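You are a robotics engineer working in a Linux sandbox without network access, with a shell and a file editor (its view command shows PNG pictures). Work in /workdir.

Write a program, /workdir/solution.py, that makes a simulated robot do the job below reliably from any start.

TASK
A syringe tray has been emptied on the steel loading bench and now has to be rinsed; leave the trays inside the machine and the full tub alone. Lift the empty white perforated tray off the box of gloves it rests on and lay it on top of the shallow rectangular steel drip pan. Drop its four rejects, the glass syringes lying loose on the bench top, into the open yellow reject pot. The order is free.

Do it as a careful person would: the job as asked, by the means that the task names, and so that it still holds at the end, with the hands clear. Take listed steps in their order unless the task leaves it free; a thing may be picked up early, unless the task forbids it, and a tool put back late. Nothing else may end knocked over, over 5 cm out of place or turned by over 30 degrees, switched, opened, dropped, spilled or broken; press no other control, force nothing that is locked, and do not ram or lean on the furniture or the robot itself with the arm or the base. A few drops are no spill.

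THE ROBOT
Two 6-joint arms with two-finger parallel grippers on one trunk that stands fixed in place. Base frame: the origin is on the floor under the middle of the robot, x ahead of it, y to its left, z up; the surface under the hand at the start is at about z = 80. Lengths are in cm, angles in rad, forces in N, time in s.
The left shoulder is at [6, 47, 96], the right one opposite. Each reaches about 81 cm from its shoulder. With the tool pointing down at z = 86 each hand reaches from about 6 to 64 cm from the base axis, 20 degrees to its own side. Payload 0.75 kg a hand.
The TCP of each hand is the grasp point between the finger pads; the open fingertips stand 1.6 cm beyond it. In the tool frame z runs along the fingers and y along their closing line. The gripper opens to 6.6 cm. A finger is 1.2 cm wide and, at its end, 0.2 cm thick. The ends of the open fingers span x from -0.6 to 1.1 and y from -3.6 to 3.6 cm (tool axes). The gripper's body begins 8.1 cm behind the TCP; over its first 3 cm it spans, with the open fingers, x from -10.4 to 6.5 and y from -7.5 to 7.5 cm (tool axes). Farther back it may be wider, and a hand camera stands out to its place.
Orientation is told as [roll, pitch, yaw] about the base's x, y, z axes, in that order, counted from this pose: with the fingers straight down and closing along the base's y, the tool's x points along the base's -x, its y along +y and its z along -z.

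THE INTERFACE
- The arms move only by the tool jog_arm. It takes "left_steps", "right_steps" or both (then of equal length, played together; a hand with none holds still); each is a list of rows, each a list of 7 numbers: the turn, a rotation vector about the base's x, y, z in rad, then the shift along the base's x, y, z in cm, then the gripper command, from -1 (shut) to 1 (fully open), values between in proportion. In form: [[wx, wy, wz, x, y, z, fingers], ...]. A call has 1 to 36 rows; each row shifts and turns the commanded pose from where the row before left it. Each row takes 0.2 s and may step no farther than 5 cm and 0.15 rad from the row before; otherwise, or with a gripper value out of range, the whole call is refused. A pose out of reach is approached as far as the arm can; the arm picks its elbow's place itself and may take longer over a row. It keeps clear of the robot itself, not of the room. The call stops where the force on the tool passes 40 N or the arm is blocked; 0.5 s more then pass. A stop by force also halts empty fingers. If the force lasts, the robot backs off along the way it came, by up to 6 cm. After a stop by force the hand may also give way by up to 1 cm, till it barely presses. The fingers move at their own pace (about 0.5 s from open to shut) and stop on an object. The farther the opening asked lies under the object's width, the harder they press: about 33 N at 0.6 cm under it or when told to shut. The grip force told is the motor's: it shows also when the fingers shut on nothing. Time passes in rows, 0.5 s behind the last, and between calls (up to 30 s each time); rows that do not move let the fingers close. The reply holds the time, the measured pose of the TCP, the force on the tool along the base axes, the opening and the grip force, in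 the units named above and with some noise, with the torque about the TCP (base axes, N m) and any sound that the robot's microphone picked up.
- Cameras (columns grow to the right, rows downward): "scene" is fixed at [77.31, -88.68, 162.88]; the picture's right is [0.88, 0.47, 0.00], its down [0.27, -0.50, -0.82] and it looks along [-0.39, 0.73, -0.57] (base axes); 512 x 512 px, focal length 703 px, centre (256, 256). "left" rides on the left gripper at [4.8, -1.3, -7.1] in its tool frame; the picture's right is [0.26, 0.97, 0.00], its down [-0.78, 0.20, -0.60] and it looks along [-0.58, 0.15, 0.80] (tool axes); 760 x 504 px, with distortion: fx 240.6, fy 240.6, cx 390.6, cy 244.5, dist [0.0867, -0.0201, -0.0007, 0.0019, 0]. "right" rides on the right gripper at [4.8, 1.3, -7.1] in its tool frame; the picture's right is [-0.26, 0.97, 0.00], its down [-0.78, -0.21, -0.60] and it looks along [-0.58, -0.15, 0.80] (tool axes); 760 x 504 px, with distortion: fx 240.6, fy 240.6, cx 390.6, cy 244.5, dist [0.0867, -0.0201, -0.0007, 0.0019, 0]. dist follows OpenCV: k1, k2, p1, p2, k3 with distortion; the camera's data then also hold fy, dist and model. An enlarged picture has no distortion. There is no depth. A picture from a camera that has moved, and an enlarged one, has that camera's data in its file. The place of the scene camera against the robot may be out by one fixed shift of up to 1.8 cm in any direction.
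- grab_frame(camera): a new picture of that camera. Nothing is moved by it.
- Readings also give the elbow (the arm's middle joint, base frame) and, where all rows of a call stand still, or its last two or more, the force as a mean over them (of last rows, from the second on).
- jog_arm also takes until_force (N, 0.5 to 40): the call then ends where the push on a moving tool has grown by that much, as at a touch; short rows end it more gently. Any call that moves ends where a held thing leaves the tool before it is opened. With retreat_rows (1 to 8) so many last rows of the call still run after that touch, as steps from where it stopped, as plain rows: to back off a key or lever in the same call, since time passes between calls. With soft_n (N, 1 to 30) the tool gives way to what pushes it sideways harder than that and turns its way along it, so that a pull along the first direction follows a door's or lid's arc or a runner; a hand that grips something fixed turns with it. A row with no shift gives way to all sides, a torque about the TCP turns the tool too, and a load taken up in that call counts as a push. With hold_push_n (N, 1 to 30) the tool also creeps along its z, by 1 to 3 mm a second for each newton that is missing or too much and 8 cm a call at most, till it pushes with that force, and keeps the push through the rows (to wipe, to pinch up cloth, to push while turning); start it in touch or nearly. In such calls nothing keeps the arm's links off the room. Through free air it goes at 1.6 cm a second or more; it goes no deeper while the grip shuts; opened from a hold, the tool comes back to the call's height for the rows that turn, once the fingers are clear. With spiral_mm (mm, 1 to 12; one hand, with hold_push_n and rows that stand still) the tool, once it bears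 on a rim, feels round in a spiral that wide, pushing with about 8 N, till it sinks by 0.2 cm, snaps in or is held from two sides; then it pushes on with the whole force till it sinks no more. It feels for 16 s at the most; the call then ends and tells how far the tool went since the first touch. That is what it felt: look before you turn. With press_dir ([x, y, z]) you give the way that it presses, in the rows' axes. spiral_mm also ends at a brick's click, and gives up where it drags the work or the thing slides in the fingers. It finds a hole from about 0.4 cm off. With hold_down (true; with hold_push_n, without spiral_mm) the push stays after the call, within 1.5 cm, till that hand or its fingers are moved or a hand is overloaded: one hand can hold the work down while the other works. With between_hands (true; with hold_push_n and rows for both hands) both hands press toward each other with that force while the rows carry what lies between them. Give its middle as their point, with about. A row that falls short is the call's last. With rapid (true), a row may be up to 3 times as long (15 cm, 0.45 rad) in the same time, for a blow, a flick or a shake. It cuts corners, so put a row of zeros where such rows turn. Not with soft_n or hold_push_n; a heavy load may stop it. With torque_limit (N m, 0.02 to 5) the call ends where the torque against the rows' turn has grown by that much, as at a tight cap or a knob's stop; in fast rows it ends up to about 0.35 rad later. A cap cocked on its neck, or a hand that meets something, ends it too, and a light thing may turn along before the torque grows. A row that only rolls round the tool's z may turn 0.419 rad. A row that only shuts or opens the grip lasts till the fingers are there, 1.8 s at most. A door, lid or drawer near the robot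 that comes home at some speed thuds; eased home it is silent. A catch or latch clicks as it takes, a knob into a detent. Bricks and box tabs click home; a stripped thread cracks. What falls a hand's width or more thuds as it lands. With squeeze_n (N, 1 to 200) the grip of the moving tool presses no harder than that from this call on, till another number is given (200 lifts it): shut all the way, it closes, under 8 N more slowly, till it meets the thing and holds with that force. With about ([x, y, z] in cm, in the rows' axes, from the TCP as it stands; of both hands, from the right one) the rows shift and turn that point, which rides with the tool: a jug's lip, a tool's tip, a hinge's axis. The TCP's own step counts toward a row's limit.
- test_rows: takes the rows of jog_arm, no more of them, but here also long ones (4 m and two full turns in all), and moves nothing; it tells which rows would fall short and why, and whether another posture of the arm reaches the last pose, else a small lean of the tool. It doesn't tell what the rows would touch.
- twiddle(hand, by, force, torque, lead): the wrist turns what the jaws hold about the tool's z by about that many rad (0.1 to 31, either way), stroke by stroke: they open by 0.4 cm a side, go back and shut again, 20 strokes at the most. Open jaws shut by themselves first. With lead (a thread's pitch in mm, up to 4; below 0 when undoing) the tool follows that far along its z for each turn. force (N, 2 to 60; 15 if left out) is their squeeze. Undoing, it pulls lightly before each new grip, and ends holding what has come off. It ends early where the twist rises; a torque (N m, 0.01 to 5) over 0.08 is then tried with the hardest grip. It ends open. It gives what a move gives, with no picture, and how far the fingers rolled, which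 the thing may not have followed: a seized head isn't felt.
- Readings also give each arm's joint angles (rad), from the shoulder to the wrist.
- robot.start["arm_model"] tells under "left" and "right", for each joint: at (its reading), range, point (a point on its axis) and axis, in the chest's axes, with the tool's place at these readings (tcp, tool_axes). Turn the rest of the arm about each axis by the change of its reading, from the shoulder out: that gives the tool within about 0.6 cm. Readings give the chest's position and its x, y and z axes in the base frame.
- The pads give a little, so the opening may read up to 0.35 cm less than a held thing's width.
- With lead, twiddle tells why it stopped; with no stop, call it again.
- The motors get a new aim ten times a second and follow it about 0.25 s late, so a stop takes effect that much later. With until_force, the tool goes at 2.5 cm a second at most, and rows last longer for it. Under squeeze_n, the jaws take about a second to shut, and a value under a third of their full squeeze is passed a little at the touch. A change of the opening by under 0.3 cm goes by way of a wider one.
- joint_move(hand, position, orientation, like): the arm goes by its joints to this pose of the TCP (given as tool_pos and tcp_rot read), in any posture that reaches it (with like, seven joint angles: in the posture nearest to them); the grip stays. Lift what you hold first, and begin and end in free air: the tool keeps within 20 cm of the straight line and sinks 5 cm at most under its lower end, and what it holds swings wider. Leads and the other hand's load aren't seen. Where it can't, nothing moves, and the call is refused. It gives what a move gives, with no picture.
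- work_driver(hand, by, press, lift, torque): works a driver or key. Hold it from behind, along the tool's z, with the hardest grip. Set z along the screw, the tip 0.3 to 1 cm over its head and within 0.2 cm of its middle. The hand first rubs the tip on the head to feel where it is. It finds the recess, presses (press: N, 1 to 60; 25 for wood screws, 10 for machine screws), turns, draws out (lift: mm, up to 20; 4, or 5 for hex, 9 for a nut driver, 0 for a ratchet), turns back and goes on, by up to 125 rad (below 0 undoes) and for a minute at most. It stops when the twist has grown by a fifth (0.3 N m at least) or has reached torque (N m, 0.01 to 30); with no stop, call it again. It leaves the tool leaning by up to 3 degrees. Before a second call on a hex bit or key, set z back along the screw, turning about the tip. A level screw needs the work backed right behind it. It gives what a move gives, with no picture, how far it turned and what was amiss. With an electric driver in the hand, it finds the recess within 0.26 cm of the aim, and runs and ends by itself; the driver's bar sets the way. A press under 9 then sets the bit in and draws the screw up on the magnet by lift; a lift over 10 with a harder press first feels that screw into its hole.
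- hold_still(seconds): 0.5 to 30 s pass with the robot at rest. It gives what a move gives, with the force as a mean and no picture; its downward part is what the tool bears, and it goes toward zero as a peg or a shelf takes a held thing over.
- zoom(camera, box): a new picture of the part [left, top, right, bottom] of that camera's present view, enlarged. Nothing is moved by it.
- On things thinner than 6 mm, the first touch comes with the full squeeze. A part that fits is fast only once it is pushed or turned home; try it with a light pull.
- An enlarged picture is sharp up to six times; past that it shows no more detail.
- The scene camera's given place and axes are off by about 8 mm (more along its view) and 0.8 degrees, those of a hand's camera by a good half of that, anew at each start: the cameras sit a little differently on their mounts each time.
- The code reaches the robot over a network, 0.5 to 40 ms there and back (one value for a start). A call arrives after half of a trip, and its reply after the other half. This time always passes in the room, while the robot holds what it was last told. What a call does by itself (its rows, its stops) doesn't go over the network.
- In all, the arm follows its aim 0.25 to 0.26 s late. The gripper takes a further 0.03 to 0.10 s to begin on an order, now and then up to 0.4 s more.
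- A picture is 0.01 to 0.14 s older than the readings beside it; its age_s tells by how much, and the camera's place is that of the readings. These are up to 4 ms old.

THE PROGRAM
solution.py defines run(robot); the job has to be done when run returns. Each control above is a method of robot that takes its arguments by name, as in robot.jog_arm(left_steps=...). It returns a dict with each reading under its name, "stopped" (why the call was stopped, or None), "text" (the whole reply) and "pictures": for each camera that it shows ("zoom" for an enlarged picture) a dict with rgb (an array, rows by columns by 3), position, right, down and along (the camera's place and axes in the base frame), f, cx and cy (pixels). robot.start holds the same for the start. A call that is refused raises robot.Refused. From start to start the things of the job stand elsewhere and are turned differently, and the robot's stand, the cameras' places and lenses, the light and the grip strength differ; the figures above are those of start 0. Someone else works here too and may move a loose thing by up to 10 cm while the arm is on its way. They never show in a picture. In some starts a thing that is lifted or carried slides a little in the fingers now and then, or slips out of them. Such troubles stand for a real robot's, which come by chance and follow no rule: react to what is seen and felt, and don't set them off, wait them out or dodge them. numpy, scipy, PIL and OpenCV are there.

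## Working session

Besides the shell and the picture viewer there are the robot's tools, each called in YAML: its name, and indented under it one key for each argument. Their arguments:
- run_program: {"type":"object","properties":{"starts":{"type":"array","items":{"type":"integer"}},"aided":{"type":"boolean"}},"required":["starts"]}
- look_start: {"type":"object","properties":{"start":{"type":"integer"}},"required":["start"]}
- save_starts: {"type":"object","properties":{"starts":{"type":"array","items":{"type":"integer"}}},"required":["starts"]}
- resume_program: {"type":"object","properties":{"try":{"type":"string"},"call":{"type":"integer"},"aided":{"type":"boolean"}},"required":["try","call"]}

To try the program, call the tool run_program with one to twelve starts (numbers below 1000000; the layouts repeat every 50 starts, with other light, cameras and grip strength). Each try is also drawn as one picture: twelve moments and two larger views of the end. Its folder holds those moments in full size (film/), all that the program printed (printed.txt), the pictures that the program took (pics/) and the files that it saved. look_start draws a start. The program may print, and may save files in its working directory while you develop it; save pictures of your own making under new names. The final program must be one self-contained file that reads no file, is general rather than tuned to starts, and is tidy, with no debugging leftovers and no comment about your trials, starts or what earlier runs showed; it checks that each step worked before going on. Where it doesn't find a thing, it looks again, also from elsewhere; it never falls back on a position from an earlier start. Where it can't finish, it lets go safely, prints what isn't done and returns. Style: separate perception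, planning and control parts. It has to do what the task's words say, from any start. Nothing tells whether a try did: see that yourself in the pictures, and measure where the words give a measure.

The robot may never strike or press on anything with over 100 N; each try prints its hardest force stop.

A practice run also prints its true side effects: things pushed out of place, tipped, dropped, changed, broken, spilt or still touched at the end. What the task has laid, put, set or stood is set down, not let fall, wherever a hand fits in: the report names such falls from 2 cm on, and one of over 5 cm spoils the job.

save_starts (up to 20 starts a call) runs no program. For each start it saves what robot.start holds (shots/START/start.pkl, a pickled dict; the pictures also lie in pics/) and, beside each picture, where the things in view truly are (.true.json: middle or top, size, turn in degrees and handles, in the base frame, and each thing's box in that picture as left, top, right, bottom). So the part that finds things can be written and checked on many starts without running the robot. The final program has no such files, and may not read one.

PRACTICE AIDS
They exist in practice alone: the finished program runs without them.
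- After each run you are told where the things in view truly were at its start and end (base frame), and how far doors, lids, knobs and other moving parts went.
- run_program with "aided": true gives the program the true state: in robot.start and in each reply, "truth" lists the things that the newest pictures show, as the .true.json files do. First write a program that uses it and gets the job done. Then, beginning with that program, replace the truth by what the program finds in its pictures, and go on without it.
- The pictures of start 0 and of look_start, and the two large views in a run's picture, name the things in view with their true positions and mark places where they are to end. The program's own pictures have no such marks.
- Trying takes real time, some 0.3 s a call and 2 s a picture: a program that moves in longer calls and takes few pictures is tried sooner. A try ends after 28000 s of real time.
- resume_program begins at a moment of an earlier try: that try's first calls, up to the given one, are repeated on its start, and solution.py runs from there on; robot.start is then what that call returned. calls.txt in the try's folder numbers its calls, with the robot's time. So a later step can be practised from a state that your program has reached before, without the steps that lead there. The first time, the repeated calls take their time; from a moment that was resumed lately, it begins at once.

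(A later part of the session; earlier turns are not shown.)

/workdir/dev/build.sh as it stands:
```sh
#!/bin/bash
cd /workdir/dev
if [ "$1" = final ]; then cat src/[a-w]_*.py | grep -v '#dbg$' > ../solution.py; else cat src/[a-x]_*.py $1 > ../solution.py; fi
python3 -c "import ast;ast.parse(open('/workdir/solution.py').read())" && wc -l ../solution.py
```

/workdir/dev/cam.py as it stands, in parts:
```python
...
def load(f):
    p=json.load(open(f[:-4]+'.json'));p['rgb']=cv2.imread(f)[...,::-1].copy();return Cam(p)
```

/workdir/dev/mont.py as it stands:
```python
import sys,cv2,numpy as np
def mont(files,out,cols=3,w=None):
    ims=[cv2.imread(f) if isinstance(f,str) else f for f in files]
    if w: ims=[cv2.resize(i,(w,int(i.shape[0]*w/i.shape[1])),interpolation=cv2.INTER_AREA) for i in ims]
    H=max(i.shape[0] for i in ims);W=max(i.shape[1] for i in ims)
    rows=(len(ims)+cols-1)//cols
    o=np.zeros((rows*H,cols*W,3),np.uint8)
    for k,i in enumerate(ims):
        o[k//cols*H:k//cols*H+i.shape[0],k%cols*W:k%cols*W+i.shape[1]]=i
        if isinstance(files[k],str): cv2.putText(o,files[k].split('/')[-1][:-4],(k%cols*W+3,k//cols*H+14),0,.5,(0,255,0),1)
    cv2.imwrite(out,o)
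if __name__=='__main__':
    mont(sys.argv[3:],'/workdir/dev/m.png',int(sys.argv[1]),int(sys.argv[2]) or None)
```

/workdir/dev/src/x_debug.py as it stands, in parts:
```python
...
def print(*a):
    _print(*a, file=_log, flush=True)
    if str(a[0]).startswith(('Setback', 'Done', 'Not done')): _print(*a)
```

run_program:
  starts: [5,6,7,8,9,10,11,12]

```text
start 5: the program ran to its end; ended at 278 s after 179 calls; force stops 0; side effects: none; picture: runs/014_start5/film.png
truly, at the start (base frame, cm): empty syringe tray middle [52.0, 18.0, 87.5], turned -90.0 degrees; steel drip pan middle [52.6, -18.7, 81.4], turned -174.0 degrees; sound sample syringe middle [25.9, -8.0, 80.5], turned -90.0 degrees; reject pot middle [29.0, 7.8, 85.9], turned 5.0 degrees; sound sample syringe middle [25.9, -13.0, 80.5], turned -90.0 degrees; sound sample syringe middle [25.9, -18.0, 80.5], turned -90.0 degrees; cracked sample syringe middle [25.9, -23.0, 80.5], turned -90.0 degrees; magnifying glass middle [51.5, 64.5, 80.9], turned -85.0 degrees; tip cap middle [22.5, -23.0, 80.4], turned -90.0 degrees; sponge middle [51.0, 45.0, 81.6]; tip cap middle [22.5, -18.0, 80.4], turned -90.0 degrees; batch card middle [63.0, 67.0, 80.0], turned -86.0 degrees; wiping cloth middle [57.8, 86.8, 80.1]
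truly, at the end (base frame, cm): empty syringe tray middle [52.7, -19.1, 83.7], turned -70.0 degrees; steel drip pan middle [52.6, -18.7, 81.4], turned -174.0 degrees; reject pot middle [29.1, 7.9, 85.9], turned 5.0 degrees; magnifying glass middle [51.5, 64.5, 80.9], turned -85.0 degrees; sponge middle [51.0, 45.0, 81.6]
truly, parts that move: tare button slides from 0 (shut) to 2 (open) mm: -0 at the start, -0 to -0 on the way, -0 at the end; right bench drawer slides from 0 (shut) to 340 (open) mm: 0 at the start, 0 to 0 on the way, 0 at the end
Done.

start 6: the program ran to its end; ended at 243 s after 165 calls; force stops 0; side effects: none; picture: runs/014_start6/film.png
truly, at the start (base frame, cm): empty syringe tray middle [57.0, 18.0, 87.5], turned -90.0 degrees; steel drip pan middle [54.5, -14.6, 81.4], turned 100.0 degrees; sound sample syringe middle [30.9, -8.0, 80.5], turned -90.0 degrees; reject pot middle [32.3, 14.0, 85.9], turned -160.0 degrees; sound sample syringe middle [30.9, -13.0, 80.5], turned -90.0 degrees; sound sample syringe middle [30.9, -18.0, 80.5], turned -90.0 degrees; cracked sample syringe middle [30.9, -23.0, 80.5], turned -90.0 degrees; tip cap middle [27.5, -18.0, 80.4], turned -90.0 degrees; tip cap middle [27.5, -23.0, 80.4], turned -90.0 degrees; tip cap middle [27.5, -13.0, 80.4], turned -90.0 degrees; tip cap middle [27.5, -8.0, 80.4], turned -90.0 degrees; magnifying glass middle [56.5, 64.5, 80.9], turned -85.0 degrees; sponge middle [56.0, 45.0, 81.6]; batch card middle [68.0, 67.0, 80.0], turned -86.0 degrees; wiping cloth middle [62.8, 86.8, 80.1]
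truly, at the end (base frame, cm): empty syringe tray middle [53.3, -16.6, 83.7], turned -93.0 degrees; steel drip pan middle [54.5, -14.6, 81.4], turned 100.0 degrees; reject pot middle [32.3, 14.0, 85.9], turned -159.0 degrees; magnifying glass middle [56.5, 64.5, 80.9], turned -85.0 degrees; sponge middle [56.0, 45.0, 81.6]; batch card middle [68.0, 67.0, 80.0], turned -86.0 degrees; wiping cloth middle [62.8, 86.8, 80.1]
truly, parts that move: right bench drawer slides from 0 (shut) to 340 (open) mm: 0 at the start, 0 to 0 on the way, 0 at the end; left bench drawer slides from 0 (shut) to 340 (open) mm: 0 at the start, 0 to 0 on the way, 0 at the end
Done.

start 7: the program ran to its end; ended at 481 s after 254 calls; force stops 0; side effects: none; picture: runs/014_start7/film.png
truly, at the start (base frame, cm): empty syringe tray middle [52.0, 18.0, 87.5], turned -90.0 degrees; steel drip pan middle [44.5, -10.1, 81.4], turned 51.0 degrees; sound sample syringe middle [25.9, -8.0, 80.5], turned -90.0 degrees; reject pot middle [28.1, 15.4, 85.9], turned 1.0 degrees; sound sample syringe middle [25.9, -13.0, 80.5], turned -90.0 degrees; sound sample syringe middle [25.9, -18.0, 80.5], turned -90.0 degrees; cracked sample syringe middle [25.9, -23.0, 80.5], turned -90.0 degrees; tip cap middle [22.5, -23.0, 80.4], turned -90.0 degrees; magnifying glass middle [51.5, 64.5, 80.9], turned -85.0 degrees; tip cap middle [22.5, -18.0, 80.4], turned -90.0 degrees; tip cap middle [22.5, -13.0, 80.4], turned -90.0 degrees; tip cap middle [22.5, -8.0, 80.4], turned -90.0 degrees; sponge middle [51.0, 45.0, 81.6]; batch card middle [63.0, 67.0, 80.0], turned -86.0 degrees; wiping cloth middle [57.8, 86.8, 80.1]
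truly, at the end (base frame, cm): empty syringe tray middle [45.5, -15.3, 83.7], turned -55.0 degrees; steel drip pan middle [44.5, -10.1, 81.4], turned 51.0 degrees; reject pot middle [28.1, 15.5, 85.9], turned 1.0 degrees; magnifying glass middle [51.5, 64.5, 80.9], turned -85.0 degrees; sponge middle [51.0, 45.0, 81.6]; batch card middle [63.0, 67.0, 80.0], turned -86.0 degrees; glass syringe middle [75.5, -44.5, 85.4], turned -90.0 degrees; wiping cloth middle [57.8, 86.8, 80.1]; glass syringe middle [75.5, -42.5, 85.4], turned -90.0 degrees; glass syringe middle [77.8, -46.5, 85.4], turned -90.0 degrees; glass syringe middle [75.5, -40.5, 85.4], turned -90.0 degrees; glass syringe middle [77.8, -44.5, 85.4], turned -90.0 degrees; glass syringe middle [75.5, -38.5, 85.4], turned -90.0 degrees; ink pad middle [78.5, 64.0, 80.8], turned -90.0 degrees; glass syringe middle [77.8, -42.5, 85.4], turned -90.0 degrees; glass syringe middle [76.6, -39.5, 85.4], turned -90.0 degrees
truly, parts that move: right bench drawer slides from 0 (shut) to 340 (open) mm: 0 at the start, 0 to 0 on the way, 0 at the end; left bench drawer slides from 0 (shut) to 340 (open) mm: 0 at the start, 0 to 0 on the way, 0 at the end; tare button slides from 0 (shut) to 2 (open) mm: -0 at the start, -0 to -0 on the way, -0 at the end
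Setback: the pan is nowhere to be seen
Setback: the pan is nowhere to be seen
Setback: the pan is nowhere to be seen
Setback: the pan is nowhere to be seen
Not done: the tray does not lie on the drip pan

start 8: the program ran to its end; ended at 244 s after 170 calls; force stops 0; side effects: none; picture: runs/014_start8/film.png
truly, at the start (base frame, cm): empty syringe tray middle [52.0, 18.0, 87.5], turned -90.0 degrees; steel drip pan middle [48.0, -20.5, 81.4], turned -32.0 degrees; sound sample syringe middle [25.9, -8.0, 80.5], turned -90.0 degrees; reject pot middle [32.5, 16.9, 85.9], turned 155.0 degrees; sound sample syringe middle [25.9, -13.0, 80.5], turned -90.0 degrees; sound sample syringe middle [25.9, -18.0, 80.5], turned -90.0 degrees; cracked sample syringe middle [25.9, -23.0, 80.5], turned -90.0 degrees; tip cap middle [22.5, -18.0, 80.4], turned -90.0 degrees; tip cap middle [22.5, -23.0, 80.4], turned -90.0 degrees; tip cap middle [22.5, -13.0, 80.4], turned -90.0 degrees; magnifying glass middle [51.5, 64.5, 80.9], turned -85.0 degrees; tip cap middle [22.5, -8.0, 80.4], turned -90.0 degrees; sponge middle [51.0, 45.0, 81.6]; batch card middle [63.0, 67.0, 80.0], turned -86.0 degrees; wiping cloth middle [57.8, 86.8, 80.1]
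truly, at the end (base frame, cm): empty syringe tray middle [48.4, -20.0, 83.7], turned -74.0 degrees; steel drip pan middle [48.0, -20.5, 81.4], turned -32.0 degrees; reject pot middle [32.5, 16.9, 85.9], turned 155.0 degrees; magnifying glass middle [51.5, 64.5, 80.9], turned -85.0 degrees; sponge middle [51.0, 45.0, 81.6]; batch card middle [63.0, 67.0, 80.0], turned -86.0 degrees; wiping cloth middle [57.8, 86.8, 80.1]; ink pad middle [78.5, 64.0, 80.8], turned -90.0 degrees; tare button middle [69.4, 34.2, 81.9], slid to -0.0 (shut 0.0, open 0.2)
truly, parts that move: right bench drawer slides from 0 (shut) to 340 (open) mm: 0 at the start, 0 to 0 on the way, 0 at the end; tare button slides from 0 (shut) to 2 (open) mm: -0 at the start, -0 to -0 on the way, -0 at the end
Done.

start 9: the program ran to its end; ended at 242 s after 161 calls; force stops 0; side effects: none; picture: runs/014_start9/film.png
truly, at the start (base frame, cm): empty syringe tray middle [52.0, 23.0, 87.5], turned -90.0 degrees; steel drip pan middle [50.0, -11.9, 81.4], turned -28.0 degrees; sound sample syringe middle [25.9, -3.0, 80.5], turned -90.0 degrees; reject pot middle [28.8, 20.9, 85.9], turned 123.0 degrees; sound sample syringe middle [25.9, -8.0, 80.5], turned -90.0 degrees; sound sample syringe middle [25.9, -13.0, 80.5], turned -90.0 degrees; cracked sample syringe middle [25.9, -18.0, 80.5], turned -90.0 degrees; tip cap middle [22.5, -18.0, 80.4], turned -90.0 degrees; tip cap middle [22.5, -13.0, 80.4], turned -90.0 degrees; tip cap middle [22.5, -8.0, 80.4], turned -90.0 degrees; magnifying glass middle [51.5, 69.5, 80.9], turned -85.0 degrees; tip cap middle [22.5, -3.0, 80.4], turned -90.0 degrees; sponge middle [51.0, 50.0, 81.6]; batch card middle [63.0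, 72.0, 80.0], turned -86.0 degrees; left bench drawer middle [37.8, 69.0, 67.3], slid to 0.0 (shut 0.0, open 34.0); wiping cloth middle [57.8, 91.8, 80.1]
truly, at the end (base frame, cm): empty syringe tray middle [49.6, -11.6, 83.7], turned -90.0 degrees; steel drip pan middle [50.0, -11.9, 81.4], turned -28.0 degrees; reject pot middle [28.8, 20.9, 85.9], turned 123.0 degrees; sponge middle [51.0, 50.0, 81.6]; magnifying glass middle [51.5, 69.5, 80.9], turned -85.0 degrees; batch card middle [63.0, 72.0, 80.0], turned -86.0 degrees; left bench drawer middle [37.8, 69.0, 67.3], slid to 0.0 (shut 0.0, open 34.0); tare button middle [69.4, 39.2, 81.9], slid to -0.0 (shut 0.0, open 0.2); box of nitrile gloves middle [52.0, 23.0, 83.3], turned 0.0 degrees; ink pad middle [78.5, 69.0, 80.8], turned -90.0 degrees
truly, parts that move: left bench drawer slides from 0 (shut) to 340 (open) mm: 0 at the start, 0 to 0 on the way, 0 at the end; tare button slides from 0 (shut) to 2 (open) mm: -0 at the start, -0 to -0 on the way, -0 at the end; right bench drawer slides from 0 (shut) to 340 (open) mm: 0 at the start, 0 to 0 on the way, 0 at the end
Done.

start 10: the program ran to its end; ended at 272 s after 184 calls; force stops 0; side effects: none; picture: runs/014_start10/film.png
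truly, at the start (base frame, cm): empty syringe tray middle [52.0, 28.0, 87.5], turned -90.0 degrees; steel drip pan middle [46.7, -7.9, 81.4], turned 178.0 degrees; sound sample syringe middle [25.9, 2.0, 80.5], turned -90.0 degrees; reject pot middle [32.8, 20.2, 85.9], turned 21.0 degrees; sound sample syringe middle [25.9, -3.0, 80.5], turned -90.0 degrees; sound sample syringe middle [25.9, -8.0, 80.5], turned -90.0 degrees; cracked sample syringe middle [25.9, -13.0, 80.5], turned -90.0 degrees; tip cap middle [22.5, -13.0, 80.4], turned -90.0 degrees; tip cap middle [22.5, -8.0, 80.4], turned -90.0 degrees; tip cap middle [22.5, -3.0, 80.4], turned -90.0 degrees; tip cap middle [22.5, 2.0, 80.4], turned -90.0 degrees; box of nitrile gloves middle [52.0, 28.0, 83.3], turned 0.0 degrees; right bench drawer middle [37.8, -14.8, 67.3], slid to 0.0 (shut 0.0, open 34.0)
truly, at the end (base frame, cm): empty syringe tray middle [46.8, -8.1, 83.7], turned -78.0 degrees; steel drip pan middle [46.7, -7.9, 81.4], turned 178.0 degrees; reject pot middle [32.8, 20.2, 85.9], turned 21.0 degrees; sponge middle [51.0, 55.0, 81.6]
truly, parts that move: right bench drawer slides from 0 (shut) to 340 (open) mm: 0 at the start, 0 to 0 on the way, 0 at the end; left bench drawer slides from 0 (shut) to 340 (open) mm: 0 at the start, 0 to 0 on the way, 0 at the end; tare button slides from 0 (shut) to 2 (open) mm: -0 at the start, -0 to -0 on the way, -0 at the end
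Done.

start 11: the program ran to its end; ended at 431 s after 228 calls; force stops 0; side effects: none; picture: runs/014_start11/film.png
truly, at the start (base frame, cm): empty syringe tray middle [57.0, 28.0, 87.5], turned -90.0 degrees; steel drip pan middle [47.8, -7.9, 81.4], turned 73.0 degrees; sound sample syringe middle [30.9, 2.0, 80.5], turned -90.0 degrees; reject pot middle [32.3, 23.7, 85.9], turned 80.0 degrees; sound sample syringe middle [30.9, -3.0, 80.5], turned -90.0 degrees; sound sample syringe middle [30.9, -8.0, 80.5], turned -90.0 degrees; cracked sample syringe middle [30.9, -13.0, 80.5], turned -90.0 degrees; tip cap middle [27.5, -8.0, 80.4], turned -90.0 degrees; tip cap middle [27.5, -13.0, 80.4], turned -90.0 degrees; tip cap middle [27.5, -3.0, 80.4], turned -90.0 degrees; tip cap middle [27.5, 2.0, 80.4], turned -90.0 degrees; magnifying glass middle [56.5, 74.5, 80.9], turned -85.0 degrees; sponge middle [56.0, 55.0, 81.6]; left bench drawer middle [42.8, 74.0, 67.3], slid to 0.0 (shut 0.0, open 34.0)
truly, at the end (base frame, cm): empty syringe tray middle [57.0, 28.0, 87.5], turned -90.0 degrees; steel drip pan middle [47.8, -7.9, 81.4], turned 73.0 degrees; sound sample syringe middle [31.7, 21.6, 81.5], turned -103.0 degrees; reject pot middle [32.3, 23.7, 85.9], turned 80.0 degrees; sound sample syringe middle [32.4, 22.6, 80.9], turned -159.0 degrees; sound sample syringe middle [33.4, 25.0, 81.3], turned 65.0 degrees; cracked sample syringe middle [32.2, 22.9, 81.6], turned -107.0 degrees; box of nitrile gloves middle [57.0, 28.0, 83.3], turned 0.0 degrees; tip cap middle [29.0, 23.6, 81.3], turned -108.0 degrees
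truly, parts that move: left bench drawer slides from 0 (shut) to 340 (open) mm: 0 at the start, 0 to 0 on the way, 0 at the end; right bench drawer slides from 0 (shut) to 340 (open) mm: 0 at the start, 0 to 0 on the way, 0 at the end
Setback: the right arm was held up: out of reach
Setback: the right arm was held up: out of reach
Setback: the right arm was held up: out of reach
Setback: the right arm was held up: out of reach
Setback: the right arm was held up: out of reach
Not done: the tray does not lie on the drip pan

start 12: the program ran to its end; ended at 306 s after 176 calls; force stops 0; side effects: none; picture: runs/014_start12/film.png
truly, at the start (base frame, cm): empty syringe tray middle [57.0, 28.0, 87.5], turned -90.0 degrees; steel drip pan middle [56.5, -13.7, 81.4], turned 135.0 degrees; sound sample syringe middle [30.9, 2.0, 80.5], turned -90.0 degrees; reject pot middle [32.3, 22.7, 85.9], turned -90.0 degrees; sound sample syringe middle [30.9, -3.0, 80.5], turned -90.0 degrees; sound sample syringe middle [30.9, -8.0, 80.5], turned -90.0 degrees; cracked sample syringe middle [30.9, -13.0, 80.5], turned -90.0 degrees; tip cap middle [27.5, -8.0, 80.4], turned -90.0 degrees; tip cap middle [27.5, -13.0, 80.4], turned -90.0 degrees; tip cap middle [27.5, -3.0, 80.4], turned -90.0 degrees; tip cap middle [27.5, 2.0, 80.4], turned -90.0 degrees; magnifying glass middle [56.5, 74.5, 80.9], turned -85.0 degrees; sponge middle [56.0, 55.0, 81.6]; left bench drawer middle [42.8, 74.0, 67.3], slid to 0.0 (shut 0.0, open 34.0)
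truly, at the end (base frame, cm): empty syringe tray middle [56.2, -13.6, 83.7], turned -77.0 degrees; steel drip pan middle [56.5, -13.7, 81.4], turned 135.0 degrees; reject pot middle [32.3, 22.7, 85.9], turned -90.0 degrees; sponge middle [56.0, 55.0, 81.6]
truly, parts that move: left bench drawer slides from 0 (shut) to 340 (open) mm: 0 at the start, 0 to 0 on the way, 0 at the end; right bench drawer slides from 0 (shut) to 340 (open) mm: 0 at the start, 0 to 0 on the way, 0 at the end; tare button slides from 0 (shut) to 2 (open) mm: -0 at the start, -0 to -0 on the way, -0 at the end
Done.
```

```bash
cd /workdir; awk '/tray plan/{f=1} f{print; n++} n>75{exit}' runs/014_start7/log.txt | cut -c1-190; head -4 runs/014_start7/log.txt
```

```text
   tray plan ('right', np.float64(0.20943951023931956), 'right')
   r t=185.2 n=0 joint_move p=[ 46.41 -59.54 124.41] w=2.2 gf=0.0 F=[1. 1. 8.] q=[-0.3  -0.4   2.2   0.   -0.49 -0.01] 
   r t=190.9 n=25  p=[36.91  4.16 94.12] w=6.59 gf=0.1 F=[ -7. -14.   5.] q=[ 1.11  0.49  1.85  0.49 -0.59  1.21] 
      scene tray (array([50.32, 19.59, 88.51]), array([ 0.,  0., -0.]))
      pot (array([26.4 , 17.23, 91.7 ]), array([0., 0., 0.]))
      hand tray (array([52.3 , 17.84, 89.12]), array([-0.7, -1.9, -0.2]))
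      err [-1.76  1.64 -0.27] [0.7  1.94 0.18]
   r t=193.5 n=6  p=[38.81  3.4  87.87] w=6.59 gf=0.1 F=[ -8. -12.   7.] q=[ 1.07  0.66  1.85  0.32 -0.76  1.35] 
   r t=195.1 n=5  p=[42.07  6.53 87.86] w=6.59 gf=0.0 F=[-10. -16.   6.] q=[ 1.04  0.76  1.64  0.33 -0.66  1.32] 
   r t=196.6 n=5  p=[44.09  8.94 87.69] w=6.59 gf=0.1 F=[-11. -16.   7.] q=[ 1.03  0.83  1.48  0.35 -0.57  1.28] 
   r t=198.4 n=4 {'squeeze_n': 200} p=[44.26  9.21 88.37] w=2.25 gf=32.7 F=[-5. -7.  5.] q=[ 1.03  0.83  1.47  0.35 -0.57  1.27] 
   r t=201.8 n=14  p=[44.27  8.87 96.01] w=1.65 gf=32.8 F=[  7.  10. -12.] q=[ 1.03  0.71  1.51  0.33 -0.62  1.27] 
      scene tray (array([50.53, 19.64, 95.77]), array([-2.6,  2.1,  0.1]))
      err [-1.76  1.66 -0.48] [0.83 1.91 0.62]
   r t=204.1 n=7  p=[ 44.31   9.06 103.07] w=1.65 gf=32.4 F=[ -1.  -3. -11.] q=[ 1.03  0.6   1.47  0.4  -0.53  1.18] 
      scene tray (array([ 50.64,  19.79, 103.34]), array([-0.7,  0.4, -0.2]))
      err [-1.73  1.68 -0.52] [0.87 1.8  0.82]
      rest (array([42.35, -9.77, 84.7 ]), array([ 0.,  0., 24.]))
   r t=212.3 n=30  p=[ 40.65 -22.45 103.09] w=1.65 gf=32.8 F=[15.  6. -7.] q=[ 0.2   0.03  2.27 -1.31 -1.12  2.37] 
      scene tray (array([ 42.91,  -9.53, 101.87]), array([-5.7,  6. , 23.4]))
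      err [-1.5  1.4 -0.5] [ 0.13  2.57 -0.38]
      hand pan (array([42.4 , -8.85, 82.8 ]), array([  0. ,   0. , 140.6]))
      scene pan (array([42.81, -8.3 , 82.8 ]), array([  0. ,   0. , 140.9]))
   r t=217.3 n=12  p=[ 40.12 -22.32  94.23] w=1.65 gf=33.1 F=[3. 1. 6.] q=[ 0.21  0.26  2.35 -1.2  -1.17  2.01] 
      scene tray (array([42.09, -9.37, 92.53]), array([-9.7,  4.2, 24.2]))
      err [-1.61  1.41 -0.44] [ 0.03  2.61 -0.12]
      hand pan (array([41.96, -9.88, 82.8 ]), array([  0. ,   0. , 141.7]))
      scene pan None
   r t=220.9 n=5  p=[ 40.22 -22.11  90.04] w=1.64 gf=33.2 F=[-11.  -3.   7.] q=[ 0.21  0.4   2.34 -1.15 -1.2   1.91] 
      scene tray (array([42.09, -9.18, 88.09]), array([-9.9,  6.3, 24.1]))
      err [-1.71  1.42 -0.45] [-0.01  2.64 -0.07]
      hand pan None
      scene pan None
   r t=224.1 n=3  p=[ 40.49 -22.05  89.11] w=1.64 gf=32.9 F=[-11.  -2.   7.] q=[ 0.21  0.44  2.32 -1.15 -1.22  1.88] 
      scene tray (array([42.31, -9.08, 87.29]), array([-9.6,  5.9, 24.4]))
      err [-1.69  1.43 -0.41] [-0.02  2.69 -0.  ]
   r t=226.3 n=7  p=[ 40.75 -22.06  87.59] w=3.45 gf=1.0 F=[-11.  -3.   3.] q=[ 0.23  0.45  2.32 -1.14 -1.14  1.87] 
   r t=228.5 n=8  p=[ 40.53 -21.78  85.64] w=5.0 gf=0.4 F=[-6. -2. -6.] q=[ 0.25  0.45  2.3  -1.19 -1.03  1.94] 
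   r t=230.4 n=7  p=[ 40.71 -21.67  84.8 ] w=6.6 gf=0.2 F=[-2. -3. -9.] q=[ 0.27  0.43  2.29 -1.22 -0.93  1.97] 
   r t=231.4 n=2  p=[ 40.87 -21.54  85.07] w=6.6 gf=0.1 F=[ -1.  -2. -11.] q=[ 0.28  0.42  2.29 -1.21 -0.92  1.97] 
      scene tray (array([42.31, -9.45, 84.66]), array([-0. ,  0. , 24.3]))
   r t=234.3 n=10  p=[ 39.16 -27.87  86.72] w=6.6 gf=0.2 F=[ 12.   2. -12.] q=[ 0.07  0.33  2.4  -1.39 -1.02  1.96] 
   r t=235.6 n=4  p=[ 38.42 -28.31  92.29] w=6.6 gf=0.0 F=[  7.   1. -10.] q=[ 0.05  0.12  2.41 -1.54 -1.01  2.22] 
   r t=243.5 n=36  p=[ 48.06 -58.75 123.07] w=6.6 gf=0.1 F=[  1.   0. -11.] q=[-0.29 -0.35  2.19 -0.08 -0.51  0.07] 
   r t=244.5 n=2  p=[ 47.55 -59.52 123.78] w=6.6 gf=0.1 F=[  2.  -1. -11.] q=[-0.3  -0.36  2.18 -0.04 -0.49  0.01] 
      tray (array([ 43.76, -13.73,  84.64]), array([ 1.1, -0.2, 35.2]))
      final tray (array([ 43.77, -13.77,  84.6 ]), array([ 1.1, -0.2, 35.2]))
      tray (array([ 43.76, -13.73,  84.64]), array([ 1.1, -0.2, 35.2]))
      pan None
      pan None
   r t=251.3 n=0 joint_move p=[ 42.53 -58.29 104.92] w=6.6 gf=0.1 F=[15. -5.  3.] q=[-0.3  -0.37  2.2   0.01  0.5  -0.01] 
   r t=256.8 n=24  p=[ 25.67 -10.06 104.35] w=6.6 gf=0.0 F=[ -8. -18. -10.] q=[1.06 0.24 1.32 0.05 1.63 1.06] 
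      pan None
   r t=261.1 n=10  p=[ 26.14 -25.7  103.76] w=6.6 gf=0.1 F=[11. 12.  7.] q=[ 0.77 -0.16  1.83  0.07  1.55  0.76] 
      pan None
   r t=267.5 n=21  p=[ 39.93 -10.2  107.07] w=6.6 gf=0.0 F=[-20. -24. -16.] q=[0.82 0.56 0.7  0.01 1.86 0.82] 
      pan None
   r t=272.1 n=12  p=[ 42.32 -27.59 106.08] w=6.6 gf=0.0 F=[20. 11.  8.] q=[0.49 0.2  1.31 0.   1.66 0.49] 
      pan None
   r t=278.5 n=21  p=[ 42.17 -58.54 106.56] w=6.6 gf=0.1 F=[14. -3.  6.] q=[-0.33 -0.41  2.18  0.09  0.52 -0.1 ] 
   l t=284.0 n=24  p=[ 26.3   10.34 104.14] w=6.6 gf=0.0 F=[-9. 15. -8.] q=[1.04 0.24 1.32 0.06 1.63 1.04] 
      pan None
   l t=288.3 n=10  p=[ 25.88  25.49 103.52] w=6.6 gf=0.1 F=[ 10. -11.   5.] q=[ 0.78 -0.16  1.84  0.06  1.55  0.77] 
      pan None
   l t=294.7 n=21  p=[ 39.93  10.49 107.3 ] w=6.6 gf=0.0 F=[-17.  19. -12.] q=[0.82 0.55 0.72 0.01 1.85 0.82] 
      pan None
   l t=299.4 n=12  p=[ 42.23  27.49 105.92] w=6.6 gf=0.0 F=[ 19. -10.   7.] q=[0.49 0.2  1.32 0.   1.66 0.5 ] 
      pan None
Setback: the pan is nowhere to be seen
   l t=305.8 n=21  p=[ 42.26  58.44 106.48] w=6.6 gf=0.1 F=[14.  3.  5.] q=[-0.33 -0.4   2.18  0.09  0.52 -0.09] 
      tray (array([ 43.76, -13.73,  84.64]), array([ 1.1, -0.2, 35.2]))
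      pan None
      pan None
   r t=315.4 n=24  p=[ 25.69 -10.24 104.38] w=6.6 gf=0.1 F=[ -9. -18.  -9.] q=[1.05 0.23 1.33 0.06 1.63 1.05] 
      pan None
   r t=319.7 n=10  p=[ 26.19 -25.61 103.71] w=6.6 gf=0.0 F=[11. 11.  6.] q=[ 0.77 -0.16  1.83  0.06  1.55  0.77] 
      tray (array([50.32, 19.6 , 89.51]), array([-0.1,  1. , -0. ]))
      pan (array([42.85, -8.25, 82.8 ]), array([  0. ,   0. , 140.9]))
      pot (array([26.38, 17.21, 91.7 ]), array([0., 0., 0.]))
   l t=8.0 n=22  p=[ 42.23  58.3  105.38] w=6.6 gf=0.0 F=[14.  3.  4.] q=[-0.29 -0.39  2.2  -0.03  0.51  0.02] 
```

```bash
cd /workdir; awk '/tray plan/{f=1} f{print; n++} n>12{exit}' runs/014_start11/log.txt | cut -c1-330; echo; grep -E "pan|rest|final" runs/014_start6/log.txt | cut -c1-150;  head -3 runs/014_start6/log.txt
```

```text
   tray plan ('right', np.float64(0.20943951023931956), 'right')
   r t=295.7 n=0 joint_move p=[ 46.38 -59.65 124.2 ] w=6.62 gf=0.1 F=[ 1. -1.  6.] q=[-0.3  -0.4   2.2   0.01 -0.49 -0.01] 
   r t=302.9 n=33  p=[42.49 11.72 94.46] w=6.62 gf=0.0 F=[ -8. -15.   4.] q=[ 1.08  0.73  1.39  0.66 -0.39  0.99] 
      scene tray (array([55.67, 27.02, 88.51]), array([ 0. , -0. ,  0.5]))
      pot (array([30.97, 22.43, 91.7 ]), array([0., 0., 0.]))
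      hand tray (array([55.44, 29.76, 87.48]), array([0.3, 1.9, 2.2]))
      err [-0.53 -2.31  0.66] [-0.25 -1.91 -1.69]
   r t=305.6 n=7  p=[43.07 14.58 86.55] w=6.62 gf=0.1 F=[-10. -14.   7.] q=[ 1.08  0.96  1.22  0.46 -0.41  1.23] 
   r t=306.5 n=2  p=[43.33 14.47 86.57] w=6.62 gf=0.0 F=[ -9. -12.   4.] q=[ 1.07  0.96  1.21  0.45 -0.41  1.23] 
   r t=308.1 n=5  p=[46.28 18.01 87.17] w=6.62 gf=0.0 F=[-13. -16.   8.] q=[ 1.06  1.13  0.85  0.72 -0.24  0.93] 
   r t=309.0 n=4  p=[47.45 19.18 86.92] w=6.62 gf=0.1 F=[-10.  -6.  12.] q=[ 1.05  1.22  0.66  1.06 -0.17  0.58] ['right hand out of reach, approached as far as the arm can: row 2 (row 2: joint 2 at its end (1 is at the shoulder); short by 0.4 cm and 0.0 rad)']
Setback: the right arm was held up: out of reach
   r t=318.7 n=36  p=[ 53.9  -55.15 123.6 ] w=6.62 gf=0.0 F=[13. -3.  3.] q=[-0.16 -0.2   2.    0.06 -0.42  0.13] 

      pan (array([ 53.13, -14.89,  82.8 ]), array([ 0.,  0., 10.]))
      pan (array([ 53.14, -14.89,  82.8 ]), array([ 0.,  0., 10.]))
      rest (array([ 52.  , -16.02,  84.7 ]), array([ 0.,  0., -4.]))
      hand pan (array([ 51.73, -15.86,  82.8 ]), array([ 0. ,  0. , 10.6]))
      scene pan (array([ 53.11, -14.94,  82.8 ]), array([0. , 0. , 9.7]))
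      hand pan (array([ 52.41, -16.1 ,  82.8 ]), array([ 0. ,  0. , 10.1]))
      scene pan None
      hand pan None
      scene pan None
      final tray (array([ 51.69, -17.13,  84.65]), array([ 0.8, -0.7, -3.6]))
      tray (array([55.67, 17.43, 88.33]), array([ 0.3,  0.8, -0.5]))
      pan (array([ 53.13, -14.89,  82.8 ]), array([ 0.,  0., 10.]))
      pot (array([30.83, 13.75, 91.7 ]), array([0., 0., 0.]))
```

```bash
cd /workdir; ls runs/014_start7/pics | grep png | tr '\n' ' ' | cut -c900-1500; echo; grep -n "" runs/014_start7/calls.txt | sed -n '165,185p' | cut -c1-120; cd dev; python3 mont.py 2 760 ../runs/012_start2/pics/06[036]_right.png $(ls ../runs/014_start7/pics/1[5-8]*_zoom.png | tail -3)
```

```text
 162_zoom.png 163_right.png 165_scene.png 167_zoom.png 168_right.png 169_scene.png 171_zoom.png 172_right.png 173_scene.png 175_zoom.png 180_zoom.png 186_scene.png 187_zoom.png 188_scene.png 189_zoom.png 190_scene.png 191_scene.png 194_right.png 197_right.png 199_right.png 201_right.png 205_left.png 207_left.png 210_left.png 212_left.png 214_scene.png 215_zoom.png 216_scene.png 217_scene.png 219_right.png 221_right.png 224_right.png 226_right.png 229_left.png 232_left.png 234_left.png 236_left.png 238_scene.png 239_zoom.png 240_scene.png 241_scene.png 243_right.png 245_right.png 247_right.png 2

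165:165 245.1 s zoom
166:166 245.4 s grab_frame
167:167 245.9 s zoom
168:168 246.2 s grab_frame
169:169 247.9 s grab_frame
170:170 251.3 s joint_move
171:171 256.8 s jog_arm
172:172 256.8 s grab_frame
173:173 261.1 s jog_arm
174:174 261.1 s grab_frame
175:175 267.5 s jog_arm
176:176 267.6 s grab_frame
177:177 272.1 s jog_arm
178:178 272.1 s grab_frame
179:179 278.5 s jog_arm
180:180 284.0 s jog_arm
181:181 284.0 s grab_frame
182:182 288.3 s jog_arm
183:183 288.3 s grab_frame
184:184 294.7 s jog_arm
185:185 294.7 s grab_frame
```

View /workdir/dev/m.png

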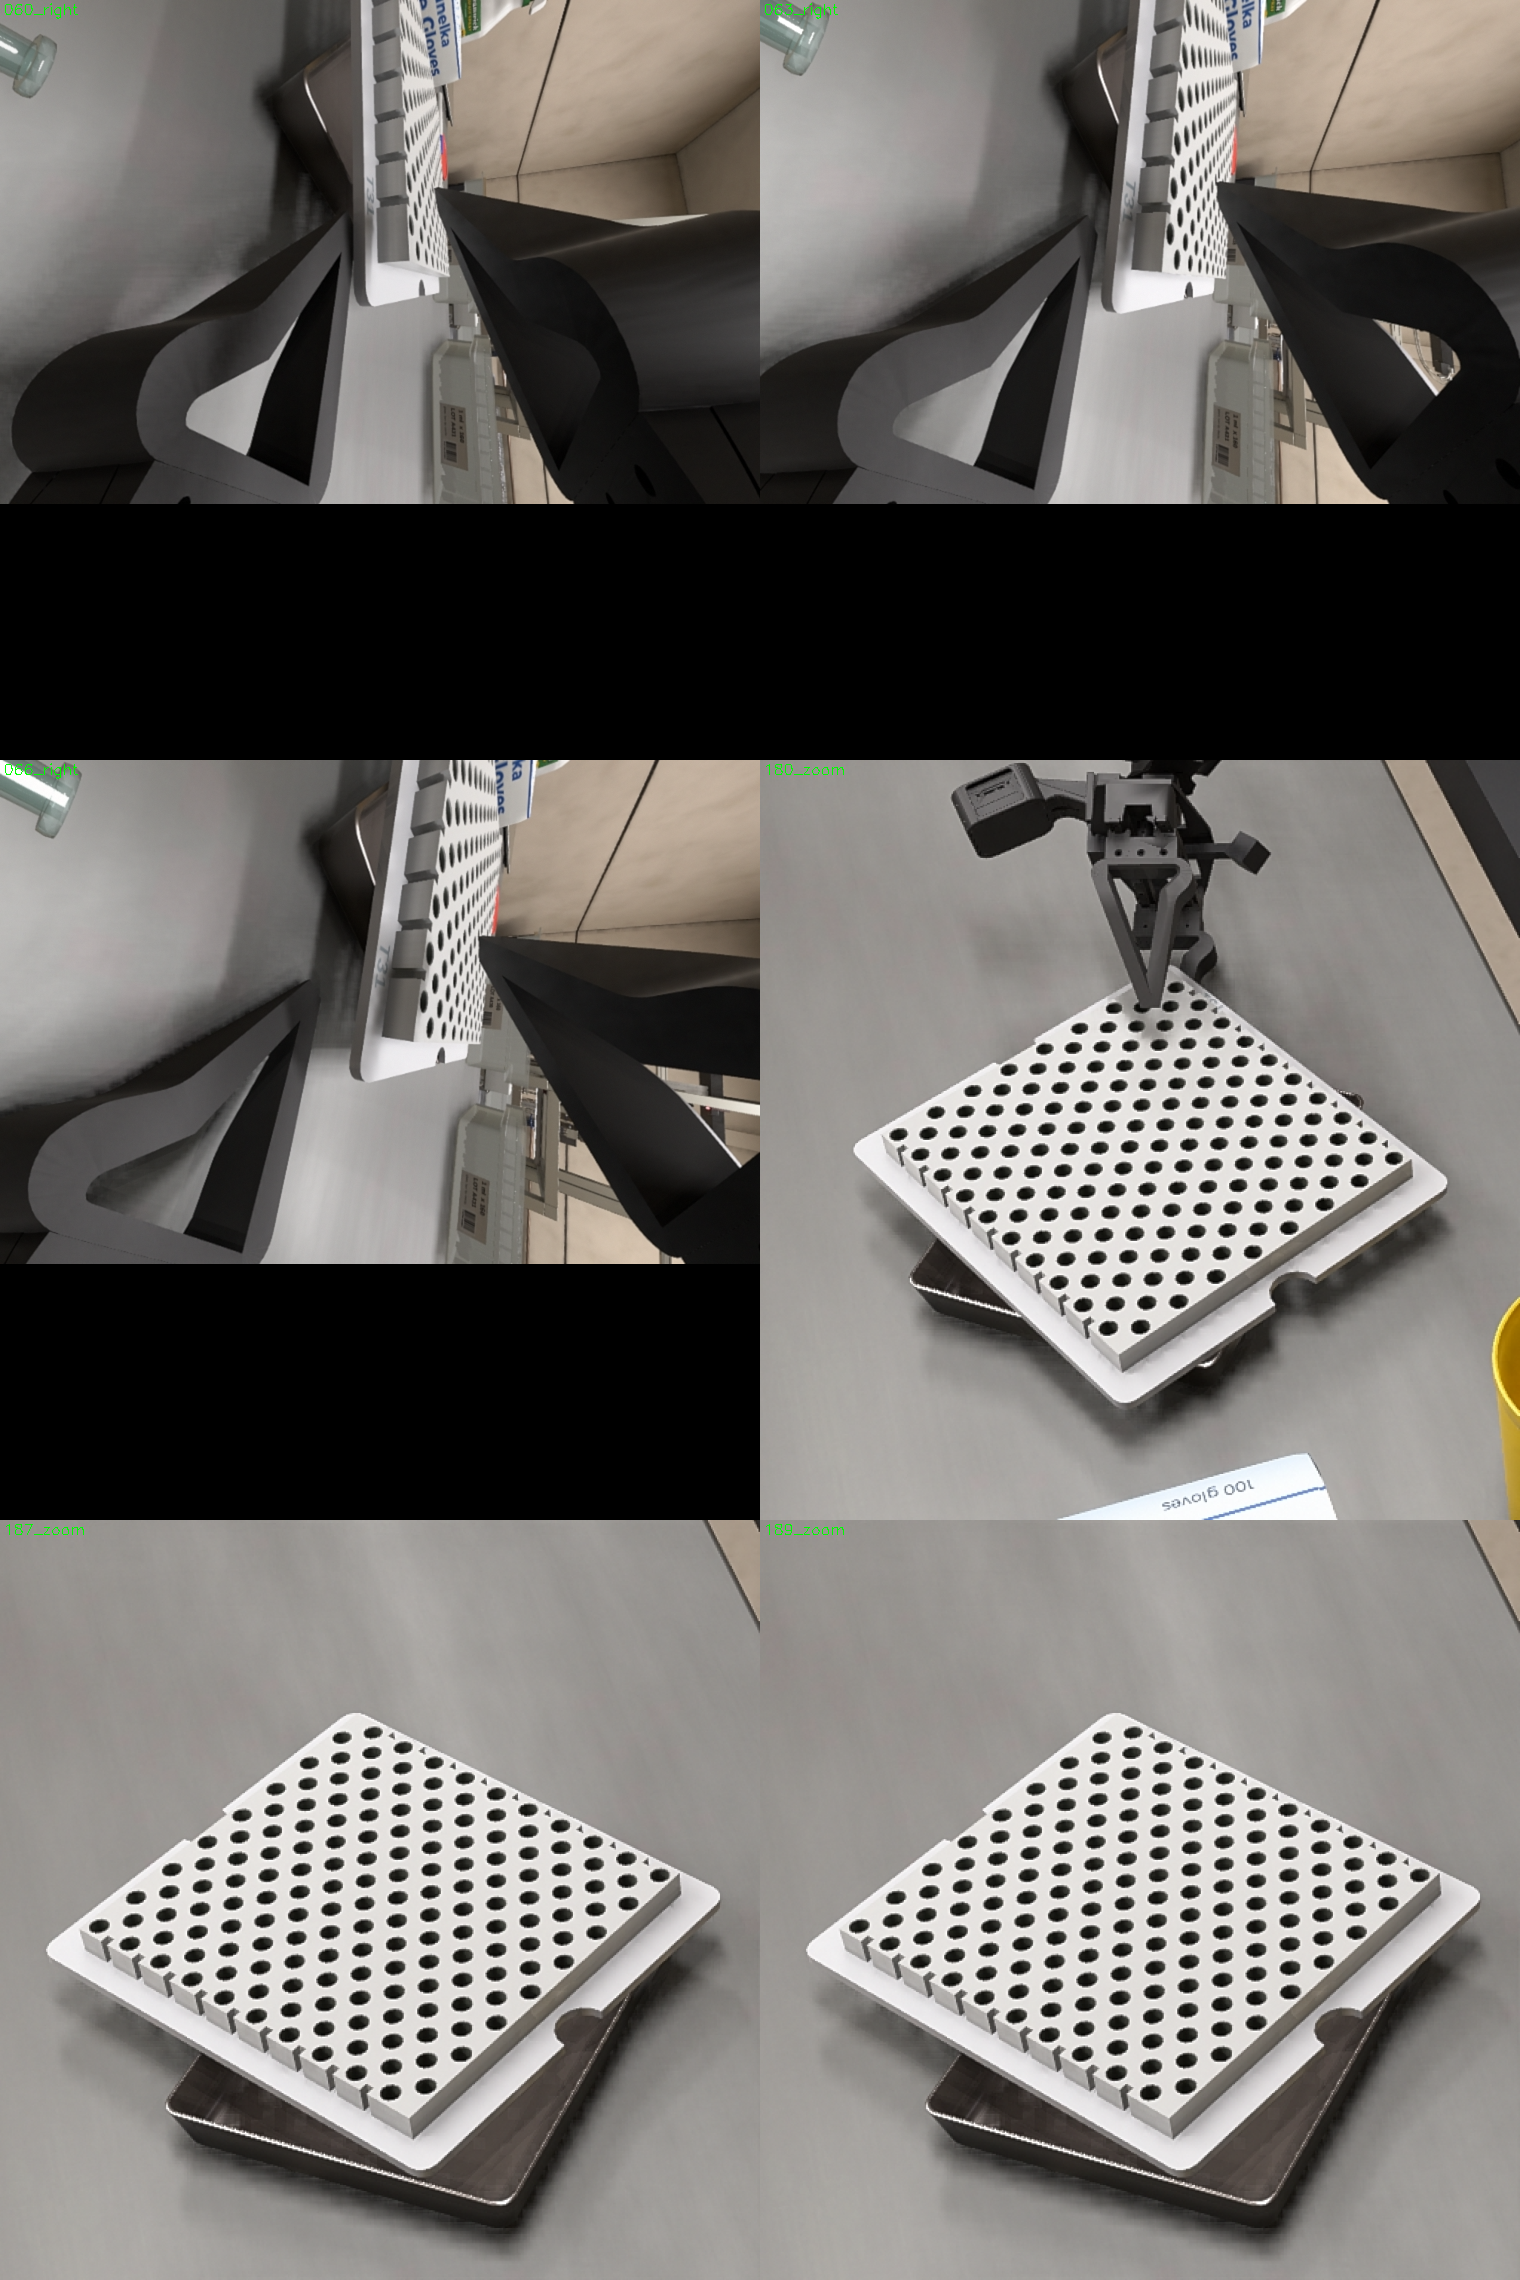

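```bash
cd /workdir; sed -n '152,166p' runs/014_start7/calls.txt; cat runs/014_start7/pics/180_zoom.json | head -c 700; cat > dev/e6.py <<'E'

def run(robot):
    print(list(robot.start.keys()))
    def pics():
        robot.grab_frame(camera='right'); robot.zoom(camera='scene', box=BOX)
    BOX=[150,150,400,400]
    pics()
    def mv(d,n):
        r=robot.jog_arm(right_steps=[[0,0,0,*(np.array(d)/n).tolist(),1]]*n+[[0,0,0,0,0,0,1]]);print(r['right_tool_pos'],r['right_tcp_rot'],r['right_wrist_force']);pics()
    mv([-1.95,-6.65,1.3],9)
    mv([-.2,-.3,5.6],3)
E
cd dev; ./build.sh e6.py; python3 -c "
import json;a=json.load(open('/workdir/runs/014_start7/pics/180_zoom.json'));print(a)"
```

```text
152 221.3 s grab_frame
153 224.1 s jog_arm
154 224.1 s zoom
155 226.3 s jog_arm
156 228.5 s jog_arm
157 230.4 s jog_arm
158 231.4 s jog_arm
159 231.4 s zoom
160 234.3 s jog_arm
161 235.6 s jog_arm
162 243.5 s jog_arm
163 244.5 s jog_arm
164 244.5 s grab_frame
165 245.1 s zoom
166 245.4 s grab_frame
{"position": [53.36, 80.62, 175.65], "right": [-0.9467, 0.3222, 0.0], "down": [0.2287, 0.672, -0.7043], "along": [-0.2269, -0.6668, -0.7099], "f": 1648.4, "cx": 500.3, "cy": 258.3, "age_s": 0.081}1398 ../solution.py
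{'position': [53.36, 80.62, 175.65], 'right': [-0.9467, 0.3222, 0.0], 'down': [0.2287, 0.672, -0.7043], 'along': [-0.2269, -0.6668, -0.7099], 'f': 1648.4, 'cx': 500.3, 'cy': 258.3, 'age_s': 0.081}
```

```bash
cd /workdir/dev; sed -i 's/BOX=\[150,150,400,400\]/BOX=[42,120,260,338]/' e6.py; ./build.sh e6.py
```

```text
1398 ../solution.py
```

resume_program:
  try: "014_start7"
  call: 159

```text
start 7: the program ran to its end; ended at 235 s after 8 calls; force stops 0; side effects: tray bench is still touched; picture: runs/015_start7/film.png
truly, at the start (base frame, cm): empty syringe tray middle [52.0, 18.0, 87.5], turned -90.0 degrees; steel drip pan middle [44.5, -10.1, 81.4], turned 51.0 degrees; sound sample syringe middle [25.9, -8.0, 80.5], turned -90.0 degrees; reject pot middle [28.1, 15.4, 85.9], turned 1.0 degrees; sound sample syringe middle [25.9, -13.0, 80.5], turned -90.0 degrees; sound sample syringe middle [25.9, -18.0, 80.5], turned -90.0 degrees; cracked sample syringe middle [25.9, -23.0, 80.5], turned -90.0 degrees; tip cap middle [22.5, -23.0, 80.4], turned -90.0 degrees; magnifying glass middle [51.5, 64.5, 80.9], turned -85.0 degrees; tip cap middle [22.5, -18.0, 80.4], turned -90.0 degrees; tip cap middle [22.5, -13.0, 80.4], turned -90.0 degrees; tip cap middle [22.5, -8.0, 80.4], turned -90.0 degrees; sponge middle [51.0, 45.0, 81.6]; batch card middle [63.0, 67.0, 80.0], turned -86.0 degrees; wiping cloth middle [57.8, 86.8, 80.1]
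truly, at the end (base frame, cm): empty syringe tray middle [43.4, -14.1, 86.6], turned -65.0 degrees; steel drip pan middle [44.5, -10.1, 81.4], turned 51.0 degrees; reject pot middle [28.1, 15.5, 85.9], turned 1.0 degrees; magnifying glass middle [51.5, 64.5, 80.9], turned -85.0 degrees; sponge middle [51.0, 45.0, 81.6]; batch card middle [63.0, 67.0, 80.0], turned -86.0 degrees; wiping cloth middle [57.8, 86.8, 80.1]; ink pad middle [78.5, 64.0, 80.8], turned -90.0 degrees; tip cap middle [26.6, 12.5, 81.5], turned -178.0 degrees
```

```bash
cd /workdir/dev; cat ../runs/015_start7/log.txt | cut -c1-600; ls ../runs/015_start7/pics | grep png | tail -8;  python3 mont.py 2 600 $(ls ../runs/015_start7/pics/*.png | tail -6)
```

```text
['stopped', 'text', 'clock', 'left_tool_pos', 'left_tcp_rot', 'left_wrist_force', 'left_ft_torque', 'left_gripper_width', 'left_grasp_force', 'left_joint angles', 'left_elbow', 'right_tool_pos', 'right_tcp_rot', 'right_wrist_force', 'right_ft_torque', 'right_gripper_width', 'right_grasp_force', 'right_joint angles', 'right_elbow', 'chest position', 'chest axes', '2.35 times; it has an f, cx and cy of its own', 'pictures', 'arm_model']
[39.25, -27.92, 86.76] [1.138, -0.059, -0.298] [11.9, 2.5, -11.5]
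[38.78, -28.2, 92.24] [1.141, -0.051, -0.295] [6.1, 1.5, -11.3]
186_zoom.png
187_right.png
188_zoom.png
190_right.png
191_zoom.png
193_right.png
194_zoom.png
```

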